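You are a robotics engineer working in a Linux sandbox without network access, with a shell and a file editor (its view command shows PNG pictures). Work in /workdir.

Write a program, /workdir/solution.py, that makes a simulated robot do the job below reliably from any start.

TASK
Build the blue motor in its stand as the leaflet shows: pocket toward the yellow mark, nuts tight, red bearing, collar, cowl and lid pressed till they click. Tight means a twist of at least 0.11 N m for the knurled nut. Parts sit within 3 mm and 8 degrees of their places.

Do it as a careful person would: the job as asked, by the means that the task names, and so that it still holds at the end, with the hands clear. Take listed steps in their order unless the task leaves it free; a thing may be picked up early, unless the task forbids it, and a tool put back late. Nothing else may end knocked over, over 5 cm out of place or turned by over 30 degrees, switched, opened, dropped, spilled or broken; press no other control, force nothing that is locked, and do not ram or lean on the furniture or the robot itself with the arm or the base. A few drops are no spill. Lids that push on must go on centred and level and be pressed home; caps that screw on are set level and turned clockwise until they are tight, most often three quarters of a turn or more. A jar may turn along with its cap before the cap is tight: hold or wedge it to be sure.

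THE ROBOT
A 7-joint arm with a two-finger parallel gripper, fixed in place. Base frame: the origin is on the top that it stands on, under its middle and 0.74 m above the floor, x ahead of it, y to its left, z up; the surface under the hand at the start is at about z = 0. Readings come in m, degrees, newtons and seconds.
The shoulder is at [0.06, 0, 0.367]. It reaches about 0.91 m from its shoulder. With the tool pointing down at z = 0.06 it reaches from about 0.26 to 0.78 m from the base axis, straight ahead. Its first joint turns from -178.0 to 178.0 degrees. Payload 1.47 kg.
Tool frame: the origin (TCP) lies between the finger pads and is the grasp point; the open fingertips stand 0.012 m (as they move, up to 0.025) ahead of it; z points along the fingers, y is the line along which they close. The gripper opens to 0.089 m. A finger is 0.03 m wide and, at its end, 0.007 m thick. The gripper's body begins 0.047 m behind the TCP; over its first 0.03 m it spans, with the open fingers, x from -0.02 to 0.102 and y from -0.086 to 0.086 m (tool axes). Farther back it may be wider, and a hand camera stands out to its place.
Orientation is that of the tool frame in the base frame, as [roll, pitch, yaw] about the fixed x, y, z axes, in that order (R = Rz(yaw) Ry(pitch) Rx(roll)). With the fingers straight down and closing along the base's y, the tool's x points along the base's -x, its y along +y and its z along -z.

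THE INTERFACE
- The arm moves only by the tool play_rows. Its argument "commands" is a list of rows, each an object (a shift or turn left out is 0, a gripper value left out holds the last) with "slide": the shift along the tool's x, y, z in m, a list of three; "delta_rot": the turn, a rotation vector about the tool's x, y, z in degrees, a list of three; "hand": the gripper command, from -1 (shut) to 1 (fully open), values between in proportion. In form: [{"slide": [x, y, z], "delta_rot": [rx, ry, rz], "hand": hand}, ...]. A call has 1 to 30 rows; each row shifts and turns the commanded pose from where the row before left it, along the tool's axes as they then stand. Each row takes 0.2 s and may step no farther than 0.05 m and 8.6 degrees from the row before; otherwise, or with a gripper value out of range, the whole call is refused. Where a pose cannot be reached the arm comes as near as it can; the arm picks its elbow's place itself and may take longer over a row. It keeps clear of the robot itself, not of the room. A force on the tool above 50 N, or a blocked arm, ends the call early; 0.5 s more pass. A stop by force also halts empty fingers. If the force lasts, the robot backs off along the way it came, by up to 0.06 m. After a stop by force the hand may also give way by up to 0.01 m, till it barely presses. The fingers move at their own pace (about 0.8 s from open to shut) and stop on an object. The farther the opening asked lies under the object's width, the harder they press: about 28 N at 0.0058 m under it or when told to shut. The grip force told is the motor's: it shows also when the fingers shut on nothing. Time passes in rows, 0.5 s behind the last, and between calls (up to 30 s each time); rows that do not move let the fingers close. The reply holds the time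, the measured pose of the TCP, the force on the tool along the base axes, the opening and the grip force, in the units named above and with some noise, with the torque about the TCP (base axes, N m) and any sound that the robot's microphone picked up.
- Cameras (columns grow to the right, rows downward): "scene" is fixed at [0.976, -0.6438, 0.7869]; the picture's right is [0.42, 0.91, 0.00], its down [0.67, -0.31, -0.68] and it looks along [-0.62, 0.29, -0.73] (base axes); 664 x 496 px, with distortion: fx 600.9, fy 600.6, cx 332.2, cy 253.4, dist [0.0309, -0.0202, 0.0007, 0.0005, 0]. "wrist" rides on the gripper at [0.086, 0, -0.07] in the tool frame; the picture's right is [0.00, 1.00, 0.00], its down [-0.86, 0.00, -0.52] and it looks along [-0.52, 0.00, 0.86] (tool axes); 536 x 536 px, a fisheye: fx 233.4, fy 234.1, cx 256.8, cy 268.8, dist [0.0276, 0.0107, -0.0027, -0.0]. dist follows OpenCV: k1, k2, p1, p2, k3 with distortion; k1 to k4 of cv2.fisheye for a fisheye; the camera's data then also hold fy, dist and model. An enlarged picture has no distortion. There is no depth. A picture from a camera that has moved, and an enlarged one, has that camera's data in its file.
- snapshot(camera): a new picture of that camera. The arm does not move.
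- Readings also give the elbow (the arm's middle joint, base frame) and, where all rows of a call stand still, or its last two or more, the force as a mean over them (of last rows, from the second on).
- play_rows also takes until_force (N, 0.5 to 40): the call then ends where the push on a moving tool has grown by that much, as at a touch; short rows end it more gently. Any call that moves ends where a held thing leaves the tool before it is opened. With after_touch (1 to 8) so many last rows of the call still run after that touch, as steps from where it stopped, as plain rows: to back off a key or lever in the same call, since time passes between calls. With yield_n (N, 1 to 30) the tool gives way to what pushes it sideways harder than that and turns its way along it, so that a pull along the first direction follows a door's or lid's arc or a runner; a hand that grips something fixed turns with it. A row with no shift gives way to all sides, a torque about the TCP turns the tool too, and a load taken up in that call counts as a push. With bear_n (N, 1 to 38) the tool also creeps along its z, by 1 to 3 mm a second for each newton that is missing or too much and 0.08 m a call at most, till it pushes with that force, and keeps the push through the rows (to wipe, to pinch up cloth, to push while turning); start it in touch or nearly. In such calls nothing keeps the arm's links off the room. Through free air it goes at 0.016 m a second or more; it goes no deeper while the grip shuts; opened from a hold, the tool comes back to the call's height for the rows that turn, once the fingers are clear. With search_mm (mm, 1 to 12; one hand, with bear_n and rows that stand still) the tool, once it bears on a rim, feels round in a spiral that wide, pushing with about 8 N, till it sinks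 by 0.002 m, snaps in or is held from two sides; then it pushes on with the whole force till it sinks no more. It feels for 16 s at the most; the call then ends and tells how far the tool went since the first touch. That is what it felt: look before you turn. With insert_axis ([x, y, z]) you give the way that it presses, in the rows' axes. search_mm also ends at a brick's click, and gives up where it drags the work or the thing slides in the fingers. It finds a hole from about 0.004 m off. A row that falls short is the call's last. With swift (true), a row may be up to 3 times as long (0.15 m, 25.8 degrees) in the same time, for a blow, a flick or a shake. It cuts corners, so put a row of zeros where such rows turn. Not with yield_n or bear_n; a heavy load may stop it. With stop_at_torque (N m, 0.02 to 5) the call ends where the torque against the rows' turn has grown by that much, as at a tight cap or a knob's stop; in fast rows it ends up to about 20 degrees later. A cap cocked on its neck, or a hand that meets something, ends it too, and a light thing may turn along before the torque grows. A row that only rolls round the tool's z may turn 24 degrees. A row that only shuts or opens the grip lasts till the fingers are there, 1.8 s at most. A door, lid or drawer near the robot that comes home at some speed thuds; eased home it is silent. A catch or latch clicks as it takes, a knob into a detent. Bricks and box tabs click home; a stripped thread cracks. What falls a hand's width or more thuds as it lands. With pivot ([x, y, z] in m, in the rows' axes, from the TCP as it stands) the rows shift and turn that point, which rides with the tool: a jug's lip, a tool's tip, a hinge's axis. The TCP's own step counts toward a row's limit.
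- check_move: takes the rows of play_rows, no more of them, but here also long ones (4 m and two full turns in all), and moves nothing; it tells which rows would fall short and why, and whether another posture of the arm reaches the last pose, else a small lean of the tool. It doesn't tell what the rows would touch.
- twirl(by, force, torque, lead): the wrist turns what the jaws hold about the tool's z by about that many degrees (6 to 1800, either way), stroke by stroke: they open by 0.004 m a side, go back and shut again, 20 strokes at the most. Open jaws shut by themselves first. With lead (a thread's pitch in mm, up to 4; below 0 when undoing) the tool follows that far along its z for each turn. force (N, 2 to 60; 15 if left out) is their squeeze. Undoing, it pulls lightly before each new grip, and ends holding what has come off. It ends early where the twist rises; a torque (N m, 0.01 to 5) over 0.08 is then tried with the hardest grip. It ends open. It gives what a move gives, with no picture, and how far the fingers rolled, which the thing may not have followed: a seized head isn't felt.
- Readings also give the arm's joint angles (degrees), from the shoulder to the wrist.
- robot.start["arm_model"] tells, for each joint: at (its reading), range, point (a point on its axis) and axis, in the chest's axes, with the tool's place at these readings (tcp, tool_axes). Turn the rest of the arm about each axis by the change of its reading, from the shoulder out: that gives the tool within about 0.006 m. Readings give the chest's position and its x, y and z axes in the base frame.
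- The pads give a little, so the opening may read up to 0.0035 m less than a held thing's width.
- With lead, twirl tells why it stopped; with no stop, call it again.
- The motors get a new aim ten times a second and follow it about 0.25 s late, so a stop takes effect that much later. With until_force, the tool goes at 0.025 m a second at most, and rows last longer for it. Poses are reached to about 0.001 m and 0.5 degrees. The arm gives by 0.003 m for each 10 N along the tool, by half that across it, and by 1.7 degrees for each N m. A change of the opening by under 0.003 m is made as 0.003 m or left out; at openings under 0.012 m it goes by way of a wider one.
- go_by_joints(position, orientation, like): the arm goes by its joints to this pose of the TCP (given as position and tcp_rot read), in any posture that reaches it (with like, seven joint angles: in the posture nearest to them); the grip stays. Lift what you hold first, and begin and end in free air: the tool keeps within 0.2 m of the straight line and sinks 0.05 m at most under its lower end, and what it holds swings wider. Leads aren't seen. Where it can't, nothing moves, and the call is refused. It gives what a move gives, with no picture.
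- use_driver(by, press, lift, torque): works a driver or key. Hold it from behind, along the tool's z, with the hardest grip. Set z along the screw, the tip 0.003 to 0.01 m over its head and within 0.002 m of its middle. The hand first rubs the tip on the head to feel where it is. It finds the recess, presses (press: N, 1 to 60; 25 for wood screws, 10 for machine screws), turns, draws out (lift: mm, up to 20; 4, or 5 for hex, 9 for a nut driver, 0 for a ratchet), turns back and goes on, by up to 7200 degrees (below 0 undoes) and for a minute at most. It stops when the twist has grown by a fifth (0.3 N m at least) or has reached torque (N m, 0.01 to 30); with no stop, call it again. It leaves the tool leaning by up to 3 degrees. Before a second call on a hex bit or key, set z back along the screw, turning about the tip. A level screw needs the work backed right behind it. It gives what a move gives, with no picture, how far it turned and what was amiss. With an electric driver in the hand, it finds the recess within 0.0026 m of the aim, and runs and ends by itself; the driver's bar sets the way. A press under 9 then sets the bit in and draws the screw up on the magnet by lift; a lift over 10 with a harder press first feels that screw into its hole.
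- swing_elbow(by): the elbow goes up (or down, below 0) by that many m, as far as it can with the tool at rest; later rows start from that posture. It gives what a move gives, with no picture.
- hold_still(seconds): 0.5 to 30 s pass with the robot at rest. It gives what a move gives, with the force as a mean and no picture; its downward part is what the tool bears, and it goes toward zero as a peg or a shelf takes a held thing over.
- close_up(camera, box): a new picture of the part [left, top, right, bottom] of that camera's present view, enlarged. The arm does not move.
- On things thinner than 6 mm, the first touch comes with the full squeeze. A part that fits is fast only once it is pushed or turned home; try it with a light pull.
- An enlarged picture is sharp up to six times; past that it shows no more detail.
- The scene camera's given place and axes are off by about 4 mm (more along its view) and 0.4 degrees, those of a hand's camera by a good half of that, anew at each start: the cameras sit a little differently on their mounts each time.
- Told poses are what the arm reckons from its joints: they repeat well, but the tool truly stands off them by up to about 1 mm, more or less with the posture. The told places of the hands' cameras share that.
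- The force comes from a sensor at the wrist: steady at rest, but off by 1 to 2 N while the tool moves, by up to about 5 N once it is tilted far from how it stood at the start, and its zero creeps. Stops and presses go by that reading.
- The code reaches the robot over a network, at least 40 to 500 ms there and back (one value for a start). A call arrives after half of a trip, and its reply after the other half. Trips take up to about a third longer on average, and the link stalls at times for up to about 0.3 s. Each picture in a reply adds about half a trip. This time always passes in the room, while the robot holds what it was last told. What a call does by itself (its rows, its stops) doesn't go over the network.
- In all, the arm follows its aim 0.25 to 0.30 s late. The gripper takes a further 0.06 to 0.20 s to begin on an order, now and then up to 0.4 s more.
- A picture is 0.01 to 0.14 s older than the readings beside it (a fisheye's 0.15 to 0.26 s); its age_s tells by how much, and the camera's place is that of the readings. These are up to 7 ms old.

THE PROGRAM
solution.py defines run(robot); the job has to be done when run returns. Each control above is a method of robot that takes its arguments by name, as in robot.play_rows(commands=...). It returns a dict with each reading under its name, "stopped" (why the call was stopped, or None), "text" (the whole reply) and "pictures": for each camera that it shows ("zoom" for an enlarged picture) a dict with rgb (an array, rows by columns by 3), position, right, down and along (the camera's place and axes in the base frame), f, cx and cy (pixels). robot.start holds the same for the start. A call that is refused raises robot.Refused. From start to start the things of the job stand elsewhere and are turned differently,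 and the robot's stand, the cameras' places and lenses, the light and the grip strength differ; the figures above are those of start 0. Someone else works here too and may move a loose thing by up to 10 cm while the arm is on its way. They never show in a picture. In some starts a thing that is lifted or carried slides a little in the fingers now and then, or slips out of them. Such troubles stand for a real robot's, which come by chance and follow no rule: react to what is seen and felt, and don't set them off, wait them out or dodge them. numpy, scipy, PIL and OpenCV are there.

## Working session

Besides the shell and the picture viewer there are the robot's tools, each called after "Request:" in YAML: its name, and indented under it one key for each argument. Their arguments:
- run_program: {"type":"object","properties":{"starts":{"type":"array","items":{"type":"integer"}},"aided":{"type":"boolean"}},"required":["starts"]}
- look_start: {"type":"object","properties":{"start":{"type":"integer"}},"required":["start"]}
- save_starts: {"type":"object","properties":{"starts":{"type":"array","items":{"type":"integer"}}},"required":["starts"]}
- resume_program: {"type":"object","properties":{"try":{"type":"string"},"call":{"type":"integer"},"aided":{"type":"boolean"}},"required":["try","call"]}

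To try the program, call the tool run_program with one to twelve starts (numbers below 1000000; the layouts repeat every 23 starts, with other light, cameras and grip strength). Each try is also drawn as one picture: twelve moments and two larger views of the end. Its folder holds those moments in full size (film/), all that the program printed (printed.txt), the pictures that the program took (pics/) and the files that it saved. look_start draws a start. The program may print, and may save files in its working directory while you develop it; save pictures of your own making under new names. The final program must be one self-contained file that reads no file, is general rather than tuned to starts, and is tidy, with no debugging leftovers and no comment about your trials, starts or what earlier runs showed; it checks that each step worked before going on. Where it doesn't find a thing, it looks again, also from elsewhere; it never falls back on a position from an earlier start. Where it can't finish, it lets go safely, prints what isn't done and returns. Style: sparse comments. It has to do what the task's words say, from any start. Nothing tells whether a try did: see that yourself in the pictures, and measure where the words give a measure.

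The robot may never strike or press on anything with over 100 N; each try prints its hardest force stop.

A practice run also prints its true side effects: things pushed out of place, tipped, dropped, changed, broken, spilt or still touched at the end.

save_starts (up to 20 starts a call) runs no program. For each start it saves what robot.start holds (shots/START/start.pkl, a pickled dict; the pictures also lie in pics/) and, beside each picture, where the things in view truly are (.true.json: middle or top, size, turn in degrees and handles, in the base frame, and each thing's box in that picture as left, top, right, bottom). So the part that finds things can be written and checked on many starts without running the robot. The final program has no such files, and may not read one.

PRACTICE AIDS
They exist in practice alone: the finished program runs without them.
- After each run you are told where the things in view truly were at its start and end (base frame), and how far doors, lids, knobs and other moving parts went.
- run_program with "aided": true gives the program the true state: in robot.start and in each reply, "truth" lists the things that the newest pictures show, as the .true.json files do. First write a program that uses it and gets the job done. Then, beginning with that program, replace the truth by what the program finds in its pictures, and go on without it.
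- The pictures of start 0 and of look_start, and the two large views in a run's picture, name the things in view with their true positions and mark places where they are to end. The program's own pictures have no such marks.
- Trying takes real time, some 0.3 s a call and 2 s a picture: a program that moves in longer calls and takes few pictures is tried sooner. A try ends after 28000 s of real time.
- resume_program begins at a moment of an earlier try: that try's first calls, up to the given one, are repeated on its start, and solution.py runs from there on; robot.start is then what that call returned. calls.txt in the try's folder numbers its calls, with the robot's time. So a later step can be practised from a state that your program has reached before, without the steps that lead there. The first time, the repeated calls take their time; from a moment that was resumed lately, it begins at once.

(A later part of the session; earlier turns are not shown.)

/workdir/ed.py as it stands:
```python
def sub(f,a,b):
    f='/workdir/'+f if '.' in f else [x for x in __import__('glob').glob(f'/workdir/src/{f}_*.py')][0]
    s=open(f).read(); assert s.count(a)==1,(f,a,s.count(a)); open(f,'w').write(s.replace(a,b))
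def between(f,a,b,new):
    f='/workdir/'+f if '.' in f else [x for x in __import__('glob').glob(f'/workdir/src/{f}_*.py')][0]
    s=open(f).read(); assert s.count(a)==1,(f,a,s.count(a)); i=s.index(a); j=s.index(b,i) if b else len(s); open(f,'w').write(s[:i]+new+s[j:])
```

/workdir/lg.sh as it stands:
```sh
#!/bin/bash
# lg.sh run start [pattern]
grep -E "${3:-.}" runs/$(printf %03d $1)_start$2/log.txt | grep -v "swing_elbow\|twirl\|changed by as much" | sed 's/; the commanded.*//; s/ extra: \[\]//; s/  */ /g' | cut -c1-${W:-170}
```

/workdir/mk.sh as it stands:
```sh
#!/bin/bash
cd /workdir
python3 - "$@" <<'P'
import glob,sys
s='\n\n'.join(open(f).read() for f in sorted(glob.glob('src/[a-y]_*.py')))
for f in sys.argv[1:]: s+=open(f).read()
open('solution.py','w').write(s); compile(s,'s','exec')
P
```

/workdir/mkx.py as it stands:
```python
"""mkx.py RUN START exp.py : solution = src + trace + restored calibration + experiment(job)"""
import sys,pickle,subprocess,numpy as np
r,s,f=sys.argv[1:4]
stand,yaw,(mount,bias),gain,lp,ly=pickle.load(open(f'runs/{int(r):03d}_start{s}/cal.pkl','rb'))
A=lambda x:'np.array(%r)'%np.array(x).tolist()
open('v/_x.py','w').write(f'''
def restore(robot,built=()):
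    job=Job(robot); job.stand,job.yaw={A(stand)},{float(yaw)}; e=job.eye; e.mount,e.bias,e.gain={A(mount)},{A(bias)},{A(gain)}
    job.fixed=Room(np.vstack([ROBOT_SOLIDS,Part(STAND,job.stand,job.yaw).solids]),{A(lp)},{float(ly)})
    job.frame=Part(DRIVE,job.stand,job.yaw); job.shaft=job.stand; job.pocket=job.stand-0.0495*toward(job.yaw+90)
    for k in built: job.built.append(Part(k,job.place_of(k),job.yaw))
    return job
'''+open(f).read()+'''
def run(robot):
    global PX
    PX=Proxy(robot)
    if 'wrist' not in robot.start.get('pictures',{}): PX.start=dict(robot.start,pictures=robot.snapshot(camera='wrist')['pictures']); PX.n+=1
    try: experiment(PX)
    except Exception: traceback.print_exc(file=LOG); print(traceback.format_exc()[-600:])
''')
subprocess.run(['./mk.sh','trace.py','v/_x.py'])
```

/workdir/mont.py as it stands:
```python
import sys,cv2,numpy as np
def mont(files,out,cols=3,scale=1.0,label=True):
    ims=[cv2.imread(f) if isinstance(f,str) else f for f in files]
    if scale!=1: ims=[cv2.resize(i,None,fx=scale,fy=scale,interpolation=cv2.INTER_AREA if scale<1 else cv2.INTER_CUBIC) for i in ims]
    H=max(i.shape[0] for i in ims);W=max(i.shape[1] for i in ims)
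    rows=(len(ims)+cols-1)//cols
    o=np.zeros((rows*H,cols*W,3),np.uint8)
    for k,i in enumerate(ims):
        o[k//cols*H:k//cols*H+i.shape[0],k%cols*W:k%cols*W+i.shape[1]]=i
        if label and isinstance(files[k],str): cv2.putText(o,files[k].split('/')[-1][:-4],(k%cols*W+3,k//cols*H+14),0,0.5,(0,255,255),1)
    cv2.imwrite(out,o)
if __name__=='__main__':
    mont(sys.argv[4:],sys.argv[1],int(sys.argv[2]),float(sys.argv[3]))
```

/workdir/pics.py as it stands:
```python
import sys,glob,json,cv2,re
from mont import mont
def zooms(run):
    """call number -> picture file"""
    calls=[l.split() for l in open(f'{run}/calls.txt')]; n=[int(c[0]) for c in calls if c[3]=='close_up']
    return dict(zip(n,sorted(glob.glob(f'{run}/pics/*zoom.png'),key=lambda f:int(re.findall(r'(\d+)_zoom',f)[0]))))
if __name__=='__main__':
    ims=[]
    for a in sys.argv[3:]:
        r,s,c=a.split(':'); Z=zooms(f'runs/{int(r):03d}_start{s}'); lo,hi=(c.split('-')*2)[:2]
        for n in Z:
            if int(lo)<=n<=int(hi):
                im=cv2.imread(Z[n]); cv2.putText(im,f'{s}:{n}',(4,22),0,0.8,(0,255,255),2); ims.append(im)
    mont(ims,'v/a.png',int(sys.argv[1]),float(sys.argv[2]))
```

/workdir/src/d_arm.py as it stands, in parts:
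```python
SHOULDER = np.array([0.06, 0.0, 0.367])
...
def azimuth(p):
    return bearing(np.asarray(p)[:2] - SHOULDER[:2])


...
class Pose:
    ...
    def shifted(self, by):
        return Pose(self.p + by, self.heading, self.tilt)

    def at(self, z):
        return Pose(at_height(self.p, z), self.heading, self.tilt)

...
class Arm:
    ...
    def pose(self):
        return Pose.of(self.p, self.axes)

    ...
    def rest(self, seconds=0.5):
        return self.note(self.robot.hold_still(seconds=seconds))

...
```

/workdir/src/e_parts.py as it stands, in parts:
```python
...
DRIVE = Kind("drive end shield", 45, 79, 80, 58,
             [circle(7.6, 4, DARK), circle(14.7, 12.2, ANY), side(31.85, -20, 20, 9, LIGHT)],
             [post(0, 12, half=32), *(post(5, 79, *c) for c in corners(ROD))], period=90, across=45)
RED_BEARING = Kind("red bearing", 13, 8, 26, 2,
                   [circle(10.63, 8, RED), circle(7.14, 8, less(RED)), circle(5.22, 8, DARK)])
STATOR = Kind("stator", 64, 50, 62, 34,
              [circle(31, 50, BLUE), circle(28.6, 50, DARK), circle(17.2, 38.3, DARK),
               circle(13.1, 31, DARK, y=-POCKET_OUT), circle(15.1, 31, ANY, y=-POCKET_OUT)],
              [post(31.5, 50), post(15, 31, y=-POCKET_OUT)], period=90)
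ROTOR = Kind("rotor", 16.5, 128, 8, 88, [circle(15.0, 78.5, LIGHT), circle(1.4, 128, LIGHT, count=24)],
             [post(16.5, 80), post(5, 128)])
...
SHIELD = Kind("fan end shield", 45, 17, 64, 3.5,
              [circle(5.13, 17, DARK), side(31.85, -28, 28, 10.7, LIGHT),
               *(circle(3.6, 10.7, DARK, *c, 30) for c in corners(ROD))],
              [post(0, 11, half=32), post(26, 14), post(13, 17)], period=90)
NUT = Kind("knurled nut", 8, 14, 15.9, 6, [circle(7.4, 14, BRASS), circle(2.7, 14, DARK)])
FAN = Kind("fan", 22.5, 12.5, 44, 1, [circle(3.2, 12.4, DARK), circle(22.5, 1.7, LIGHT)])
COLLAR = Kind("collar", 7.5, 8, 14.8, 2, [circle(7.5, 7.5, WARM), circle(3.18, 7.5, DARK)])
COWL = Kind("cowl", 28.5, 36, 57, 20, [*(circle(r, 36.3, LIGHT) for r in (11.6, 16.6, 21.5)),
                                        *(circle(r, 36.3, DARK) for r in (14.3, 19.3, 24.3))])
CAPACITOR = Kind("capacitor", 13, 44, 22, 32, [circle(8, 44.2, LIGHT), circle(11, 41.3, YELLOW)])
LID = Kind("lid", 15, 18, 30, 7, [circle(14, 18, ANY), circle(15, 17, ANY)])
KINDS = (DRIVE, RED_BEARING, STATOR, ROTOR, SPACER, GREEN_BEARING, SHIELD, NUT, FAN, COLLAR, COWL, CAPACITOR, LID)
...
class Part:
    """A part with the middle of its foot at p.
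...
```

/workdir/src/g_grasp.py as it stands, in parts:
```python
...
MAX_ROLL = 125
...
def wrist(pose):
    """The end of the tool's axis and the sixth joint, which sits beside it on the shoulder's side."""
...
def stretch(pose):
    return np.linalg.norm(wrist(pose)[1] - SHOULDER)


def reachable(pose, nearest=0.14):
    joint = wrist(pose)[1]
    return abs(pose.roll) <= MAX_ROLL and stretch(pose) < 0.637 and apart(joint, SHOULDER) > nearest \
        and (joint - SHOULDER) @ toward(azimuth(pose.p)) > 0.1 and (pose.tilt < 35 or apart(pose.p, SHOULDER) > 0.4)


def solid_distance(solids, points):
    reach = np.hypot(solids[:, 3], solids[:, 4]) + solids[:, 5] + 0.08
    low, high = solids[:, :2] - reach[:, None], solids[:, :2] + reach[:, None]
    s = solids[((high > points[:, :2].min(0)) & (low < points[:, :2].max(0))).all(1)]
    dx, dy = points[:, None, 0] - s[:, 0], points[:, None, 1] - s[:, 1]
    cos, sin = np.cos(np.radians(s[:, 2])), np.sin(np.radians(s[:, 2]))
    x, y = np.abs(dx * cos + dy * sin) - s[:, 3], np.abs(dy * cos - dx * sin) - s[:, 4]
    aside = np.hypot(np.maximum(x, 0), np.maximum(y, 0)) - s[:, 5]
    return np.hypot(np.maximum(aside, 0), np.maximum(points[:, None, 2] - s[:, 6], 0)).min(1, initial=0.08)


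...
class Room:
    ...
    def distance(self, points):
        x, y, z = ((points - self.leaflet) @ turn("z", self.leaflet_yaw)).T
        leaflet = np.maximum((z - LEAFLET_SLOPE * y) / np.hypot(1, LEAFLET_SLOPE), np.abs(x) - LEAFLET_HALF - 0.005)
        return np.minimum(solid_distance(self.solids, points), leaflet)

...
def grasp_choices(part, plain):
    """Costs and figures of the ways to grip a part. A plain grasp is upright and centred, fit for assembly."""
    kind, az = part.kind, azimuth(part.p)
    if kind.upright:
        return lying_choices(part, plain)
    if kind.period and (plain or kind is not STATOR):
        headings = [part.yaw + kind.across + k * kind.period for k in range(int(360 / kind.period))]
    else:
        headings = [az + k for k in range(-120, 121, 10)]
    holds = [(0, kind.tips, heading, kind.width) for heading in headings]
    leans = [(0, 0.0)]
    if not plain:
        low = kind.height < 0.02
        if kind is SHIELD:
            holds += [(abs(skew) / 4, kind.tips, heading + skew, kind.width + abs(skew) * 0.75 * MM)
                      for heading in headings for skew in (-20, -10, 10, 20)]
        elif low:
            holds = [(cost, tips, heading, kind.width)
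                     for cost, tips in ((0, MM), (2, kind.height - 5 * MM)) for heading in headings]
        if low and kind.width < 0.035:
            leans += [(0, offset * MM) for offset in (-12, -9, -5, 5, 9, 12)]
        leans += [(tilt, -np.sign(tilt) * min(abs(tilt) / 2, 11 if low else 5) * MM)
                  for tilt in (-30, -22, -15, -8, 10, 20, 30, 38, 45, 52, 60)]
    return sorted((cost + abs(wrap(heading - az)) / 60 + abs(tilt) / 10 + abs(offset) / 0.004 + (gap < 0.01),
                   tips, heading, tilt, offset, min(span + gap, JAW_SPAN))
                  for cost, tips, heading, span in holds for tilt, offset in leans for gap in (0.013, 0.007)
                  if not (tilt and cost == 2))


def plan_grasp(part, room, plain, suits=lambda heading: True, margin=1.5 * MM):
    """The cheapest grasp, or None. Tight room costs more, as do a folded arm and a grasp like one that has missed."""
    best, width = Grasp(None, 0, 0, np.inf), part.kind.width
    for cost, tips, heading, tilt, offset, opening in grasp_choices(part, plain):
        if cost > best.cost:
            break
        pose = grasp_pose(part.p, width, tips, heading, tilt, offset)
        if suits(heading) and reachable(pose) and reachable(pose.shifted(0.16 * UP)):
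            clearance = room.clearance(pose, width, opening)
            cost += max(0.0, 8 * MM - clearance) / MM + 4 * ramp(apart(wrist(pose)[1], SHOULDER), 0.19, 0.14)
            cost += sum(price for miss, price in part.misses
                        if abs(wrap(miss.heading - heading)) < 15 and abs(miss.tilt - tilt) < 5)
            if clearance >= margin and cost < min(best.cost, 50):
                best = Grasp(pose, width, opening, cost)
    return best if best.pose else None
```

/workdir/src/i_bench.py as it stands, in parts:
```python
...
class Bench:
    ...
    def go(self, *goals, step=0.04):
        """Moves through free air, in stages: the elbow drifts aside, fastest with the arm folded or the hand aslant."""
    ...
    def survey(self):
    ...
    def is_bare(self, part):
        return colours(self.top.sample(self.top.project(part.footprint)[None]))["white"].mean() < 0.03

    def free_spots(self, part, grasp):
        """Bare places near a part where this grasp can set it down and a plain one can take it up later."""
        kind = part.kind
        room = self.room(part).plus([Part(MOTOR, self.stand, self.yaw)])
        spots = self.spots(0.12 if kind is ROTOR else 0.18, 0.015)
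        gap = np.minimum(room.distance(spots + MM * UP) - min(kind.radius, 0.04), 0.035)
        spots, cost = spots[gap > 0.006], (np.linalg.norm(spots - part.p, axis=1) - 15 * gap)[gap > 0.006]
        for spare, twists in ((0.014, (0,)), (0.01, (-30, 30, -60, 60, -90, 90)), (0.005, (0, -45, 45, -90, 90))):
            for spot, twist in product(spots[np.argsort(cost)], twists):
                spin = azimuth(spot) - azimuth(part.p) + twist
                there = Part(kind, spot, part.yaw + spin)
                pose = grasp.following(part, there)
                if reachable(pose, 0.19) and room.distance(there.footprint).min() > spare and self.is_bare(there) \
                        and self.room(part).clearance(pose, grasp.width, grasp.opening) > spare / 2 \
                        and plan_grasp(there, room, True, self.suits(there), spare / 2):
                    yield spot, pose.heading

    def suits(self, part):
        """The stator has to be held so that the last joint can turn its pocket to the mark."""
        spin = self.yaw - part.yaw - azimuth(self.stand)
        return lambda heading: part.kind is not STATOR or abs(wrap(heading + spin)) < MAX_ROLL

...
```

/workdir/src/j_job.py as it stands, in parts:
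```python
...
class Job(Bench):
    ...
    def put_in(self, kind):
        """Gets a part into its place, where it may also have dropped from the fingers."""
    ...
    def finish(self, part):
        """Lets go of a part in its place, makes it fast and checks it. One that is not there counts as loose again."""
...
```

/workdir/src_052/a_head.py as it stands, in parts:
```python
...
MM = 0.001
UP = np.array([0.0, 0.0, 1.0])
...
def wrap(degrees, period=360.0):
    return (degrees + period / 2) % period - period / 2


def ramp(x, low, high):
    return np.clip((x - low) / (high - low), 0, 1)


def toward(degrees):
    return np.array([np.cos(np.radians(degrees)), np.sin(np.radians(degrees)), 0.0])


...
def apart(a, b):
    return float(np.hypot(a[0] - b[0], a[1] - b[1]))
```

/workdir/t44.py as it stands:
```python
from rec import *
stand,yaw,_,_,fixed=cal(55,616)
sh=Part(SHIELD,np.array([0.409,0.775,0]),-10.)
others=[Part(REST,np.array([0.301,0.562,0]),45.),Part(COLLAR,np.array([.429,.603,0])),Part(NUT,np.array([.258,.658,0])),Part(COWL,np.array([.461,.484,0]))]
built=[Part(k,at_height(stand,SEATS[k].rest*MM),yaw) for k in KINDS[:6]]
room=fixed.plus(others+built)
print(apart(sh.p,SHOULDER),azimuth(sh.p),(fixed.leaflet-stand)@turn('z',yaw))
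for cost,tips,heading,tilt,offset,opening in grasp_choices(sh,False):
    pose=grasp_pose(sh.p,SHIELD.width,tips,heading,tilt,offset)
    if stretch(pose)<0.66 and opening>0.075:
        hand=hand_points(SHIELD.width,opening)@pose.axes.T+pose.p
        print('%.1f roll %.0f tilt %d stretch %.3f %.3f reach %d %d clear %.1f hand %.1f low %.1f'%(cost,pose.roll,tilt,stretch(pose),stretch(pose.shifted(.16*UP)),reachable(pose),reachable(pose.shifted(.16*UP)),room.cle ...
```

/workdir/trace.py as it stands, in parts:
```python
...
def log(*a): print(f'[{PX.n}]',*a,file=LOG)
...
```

```bash
cd /workdir && W=170 ./lg.sh 56 615 "." | tail -n +5 | sed 's/extra.*//' | head -32; c=$(grep "shut w" runs/056_start615/log.txt | sed 's/\].*//; s/\[//' | awk '{printf "56:615:%d ", $1+1}'); python3 pics.py 3 0.75 $c
```

```text
[61] survey [300. 335.9 0. ] 45.1 mount [-1.1 0.7 1.4 0.4 1.2 1. ] [ 1. -0.8 0. 1. -1.1 0. ] gain [1.02, 1.08, 1.17] colla:0.99 capac:0.96 red b:0.90 drive:0.79 stato:0.7
[66] measure fan [ 403.8 -141.1 0. ] 0.90 TRUE [ 404.2 -142.3 6. ] z[0.0, 0.012] tilt0 yaw-75.0
[76] shut w 16.1 [ 417.7 -142.7 16.6] [-1.1, -0.6, 6.7]
[77] TRUE [ 406.3 -141.6 6. ] z[0.0, 0.012] tilt0 yaw-73.0
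[79] lift FAIL fan [ 403.9 -141.1 0. ] cost 6.5 tilt 38 roll 0 w 56.8 None 2TRUE [ 406.3 -141.6 6. ] z[0.0, 0.012] tilt0 yaw-73.0
[86] measure fan [ 405.9 -140.9 0. ] 0.93 TRUE [ 406.3 -141.6 6. ] z[0.0, 0.012] tilt0 yaw-73.0
[97] shut w 44.9 [ 415.5 -145.9 9.4] [0.5, 0.2, 2.9]
[98] TRUE [ 406.3 -141.6 6. ] z[0.0, 0.012] tilt0 yaw-73.0
[99] lift fan [ 406.2 -141. 0. ] cost 6.9 tilt 38 roll -20 w 44.9 [-14.1 -0. 24.3] 
```

View /workdir/v/a.png

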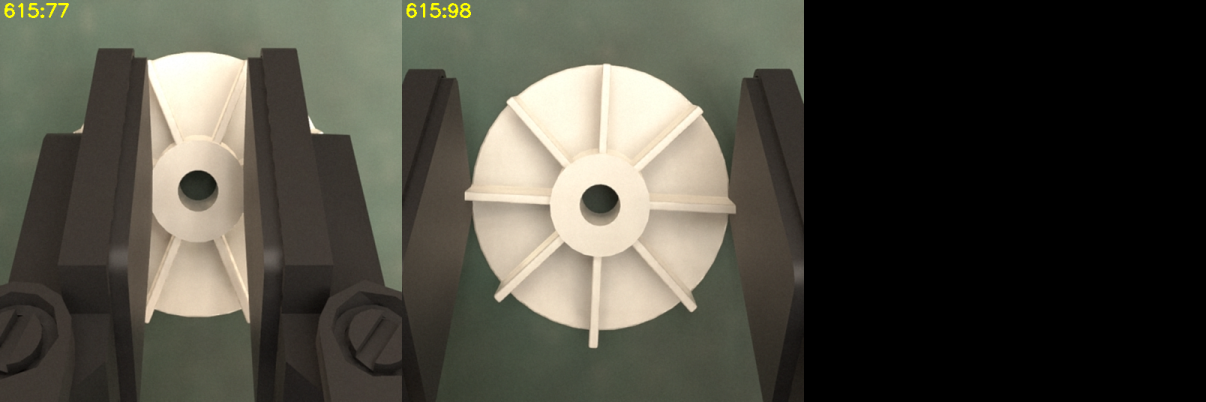

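```bash
cd /workdir && tail -22 runs/056_start615/log.txt | cut -c1-260 | grep -v "^  " ; tail -8 runs/056_start615/calls.txt
```

```text
[2] go_by_joints [ 52. -30.   2. 133.   1.  77.  -1.]
[35]    * swing_elbow {'by': 0.2} out of reach, approached as far as the arm can: row 1
[43] sweep [-260.    0.    0.]
[52] sweep [20. -0.  0.]
[61] sweep [300.  -0.   0.]
[61] survey [300.  335.9   0. ] 45.1 mount [-1.1  0.7  1.4  0.4  1.2  1. ] [ 1.  -0.8  0.   1.  -1.1  0. ] gain [1.02, 1.08, 1.17] colla:0.99 capac:0.96 red b:0.90 drive:0.79 stato:0.76 lid:0.67 rotor:1.00 green:0.97 knurl:0.99 knurl:0.95 space:0.94 knurl:0.86
[66] measure fan [ 403.8 -141.1    0. ] 0.90 TRUE [ 404.2 -142.3    6. ] z[0.0, 0.012] tilt0 yaw-75.0 extra: []
[76] shut w 16.1 [ 417.7 -142.7   16.6] [-1.1, -0.6, 6.7]
[77]    TRUE [ 406.3 -141.6    6. ] z[0.0, 0.012] tilt0 yaw-73.0
[79] lift FAIL fan [ 403.9 -141.1    0. ] cost 6.5 tilt 38 roll 0 w 56.8 None 2TRUE [ 406.3 -141.6    6. ] z[0.0, 0.012] tilt0 yaw-73.0
[86] measure fan [ 405.9 -140.9    0. ] 0.93 TRUE [ 406.3 -141.6    6. ] z[0.0, 0.012] tilt0 yaw-73.0 extra: []
[97] shut w 44.9 [ 415.5 -145.9    9.4] [0.5, 0.2, 2.9]
[98]    TRUE [ 406.3 -141.6    6. ] z[0.0, 0.012] tilt0 yaw-73.0
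[99] lift fan [ 406.2 -141.     0. ] cost 6.9 tilt 38 roll -20 w 44.9 [-14.1  -0.   24.3] 
98 122.4 s close_up
99 123.8 s hold_still
100 128.6 s play_rows
101 130.2 s play_rows
102 131.6 s play_rows
103 133.8 s play_rows
104 135.4 s play_rows
105 136.4 s play_rows
```

```bash
cd /workdir && PYTHONPATH=. python3 - <<'P'
from ed import *
between('g','def reachable(','def solid_distance','''def reachable(pose, nearest=0.14, farthest=0.637):
    joint = wrist(pose)[1]
    return abs(pose.roll) <= MAX_ROLL and stretch(pose) < farthest and apart(joint, SHOULDER) > nearest \\
        and (joint - SHOULDER) @ toward(azimuth(pose.p)) > 0.1 and (pose.tilt < 35 or apart(pose.p, SHOULDER) > 0.4)


''')
sub('g','''                      for heading in headings for skew in (-20, -10, 10, 20)]
''','''                      for heading in headings for skew in (-20, -10, 10, 20)]
            leans += [(tilt, offset * MM) for tilt in (38, 45, 52) for offset in (12, 24)]
''')
between('g','        if suits(heading) and reachable(pose)','            if clearance >= margin','''        if suits(heading) and reachable(pose, farthest=0.637 if plain else 0.645) and reachable(pose.shifted(0.16 * UP)):
            clearance = room.clearance(pose, width, opening)
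            cost += max(0.0, 8 * MM - clearance) / MM + 4 * ramp(apart(wrist(pose)[1], SHOULDER), 0.19, 0.14)
            cost += 8 * ramp(stretch(pose), 0.636, 0.645)
            cost += sum(price for miss, price in part.misses
                        if abs(wrap(miss.heading - heading)) < 15 and (price < np.inf or abs(miss.tilt - tilt) < 5))
''')
sub('g','Tight room costs more, as do a folded arm and a grasp like one that has missed.','Tight room costs more, as do a folded or stretched arm and a repeated miss.')
sub('g','        if suits(heading) and reachable(pose, farthest=0.637 if plain else 0.645) and reachable(pose.shifted(0.16 * UP)):',
'        if suits(heading) and reachable(pose, 0.14, 0.637 if plain else 0.645) and reachable(pose.shifted(0.16 * UP)):')
sub('i','.clearance(pose, grasp.width, grasp.opening) > spare / 2','.clearance(pose.at(pose.p[2] + 0.002), grasp.width, grasp.opening) > spare / 2')
P
awk 'length>120' src/*.py
cat >> t44.py <<'P'
g=plan_grasp(sh,room,False); print(g.cost,g.pose.tilt,g.pose.roll,stretch(g.pose),(sh.p-g.pose.p)@g.pose.axes)
for kind in (NUT,COLLAR,RED_BEARING,FAN,LID,COWL,CAPACITOR,STATOR,DRIVE,ROTOR,SHIELD):
    print(kind.name,max(r for r in np.arange(0.78,0.92,0.004) if plan_grasp(Part(kind,SHOULDER*[1,1,0]+r*toward(40),55.),fixed,False)).round(3),end='; ')
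P
python3 t44.py | tail -2
cat > exp14.py <<'P'
def experiment(robot):
    job=restore(robot,KINDS[:6]); job.arm.rest(); job.go(job.arm.pose.at(0.25)); job.survey(); job.put_in(SHIELD); job.finish(job.built[-1])
P
python3 mkx.py 55 616 exp14.py
```

```text
                        and self.room(part).clearance(pose.at(pose.p[2] + 0.002), grasp.width, grasp.opening) > spare / 2 \
10.737385225544658 45 14.72734197096986 0.6350965185222497 [-0.    0.    0.04]
knurled nut 0.848; collar 0.848; red bearing 0.848; fan 0.844; lid 0.848; cowl 0.852; capacitor 0.86; stator 0.856; drive end shield 0.852; rotor 0.88; fan end shield 0.864; 
```

Request:
resume_program:
  try: "055_start616"
  call: 370
  aided: true

```text
start 616: the program ran to its end; ended at 753 s after 163 calls; force stops 0; side effects: none; picture: runs/057_start616/film.png
truly, at the start (base frame, m): drive end shield middle [0.108, 0.374, 0.04], turned 129.0 degrees; blue motor stator middle [0.23, 0.276, 0.025], turned -126.0 degrees; cage rotor middle [0.273, 0.48, 0.064], turned 137.0 degrees; bearing spacer middle [0.223, 0.514, 0.004], turned -27.0 degrees; green sealed bearing middle [0.044, 0.422, 0.004], turned 61.0 degrees; fan end shield middle [0.341, 0.726, 0.009], turned -9.0 degrees; cooling fan middle [0.567, 0.469, 0.006], turned -163.0 degrees; little yellow capacitor middle [0.222, 0.186, 0.022], turned 38.0 degrees; red sealed bearing middle [0.034, 0.246, 0.004], turned 15.0 degrees; knurled nut middle [0.123, 0.453, 0.007], turned -51.0 degrees; knurled nut middle [0.258, 0.658, 0.007], turned -53.0 degrees; knurled nut middle [0.339, 0.501, 0.007], turned -160.0 degrees; knurled nut middle [0.382, 0.439, 0.007], turned 157.0 degrees; fan collar middle [0.429, 0.603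, 0.004], turned 15.0 degrees; blue fan cowl middle [0.461, 0.484, 0.018], turned 145.0 degrees; pocket lid middle [0.334, 0.362, 0.009], turned 82.0 degrees
truly, at the end (base frame, m): drive end shield middle [0.23, 0.407, 0.08], turned 134.0 degrees; blue motor stator middle [0.242, 0.396, 0.074], turned 45.0 degrees; cage rotor middle [0.23, 0.407, 0.074], turned 115.0 degrees; green sealed bearing middle [0.23, 0.407, 0.101], turned 13.0 degrees; fan end shield middle [0.23, 0.407, 0.105], turned -45.0 degrees; cooling fan middle [0.567, 0.469, 0.006], turned -163.0 degrees; little yellow capacitor middle [0.222, 0.186, 0.022], turned 38.0 degrees; knurled nut middle [0.123, 0.453, 0.007], turned -51.0 degrees; knurled nut middle [0.258, 0.658, 0.007], turned -53.0 degrees; knurled nut middle [0.339, 0.501, 0.007], turned -160.0 degrees; knurled nut middle [0.382, 0.439, 0.007], turned 157.0 degrees; fan collar middle [0.429, 0.603, 0.004], turned 15.0 degrees; blue fan cowl middle [0.461, 0.484, 0.018], turned 145.0 degrees; pocket lid middle [0.334, 0.362, 0.009], turned 82.0 degrees; rotor rest middle [0.301, 0.562, 0.024], turned 45.0 degrees
```

```bash
cd /workdir && PYTHONPATH=. python3 - <<'P'
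from ed import *
between('i','                if reachable(pose, 0.19) and room.distance(there.footprint)','                    yield spot','''                over = pose.shifted(0.002 * UP)
                if reachable(pose, 0.19) and room.distance(there.footprint).min() > spare and self.is_bare(there) \\
                        and self.room(part).clearance(over, grasp.width, grasp.opening) > spare / 2 \\
                        and plan_grasp(there, room, True, self.suits(there), spare / 2):
''')
P
python3 - <<'P'
import glob,re,numpy as np
n=0;runs=0
for f in sorted(glob.glob('runs/0[2-5]*_start*/log.txt')):
    T=open(f).read()
    if 'DONE' not in T: continue
    runs+=T.count('] DONE')/16
    for m in re.finditer(r"\[(\d+)\] TROUBLE Slipped\('a[^']*'\) ([a-z ]+) \[([^\]]*)\]",T):
        p=np.array(m[3].split(),float); n+=1
        if np.hypot(*p[:2])<95: print(f[5:17],m[1],m[2],p, 'DONE lid' in T)
print(n,runs)
P
grep -c "left the tool" runs/05[15]*/log.txt | awk -F: '{s+=$2} END{print s}'
```

```text
024_start20/ 64 drive end shield [  2.5 -94.9  65. ] True
024_start20/ 340 green bearing [ 63.2 -59.1  77.8] True
044_start209 708 collar [ 49.2 -17.8 144.5] True
052_start518 733 knurled nut [ 80.1 -29.3 152.9] False
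51 91.125
16
```

```bash
cd /workdir && ./mk.sh trace.py stress.py
```

```text
(no output)
```

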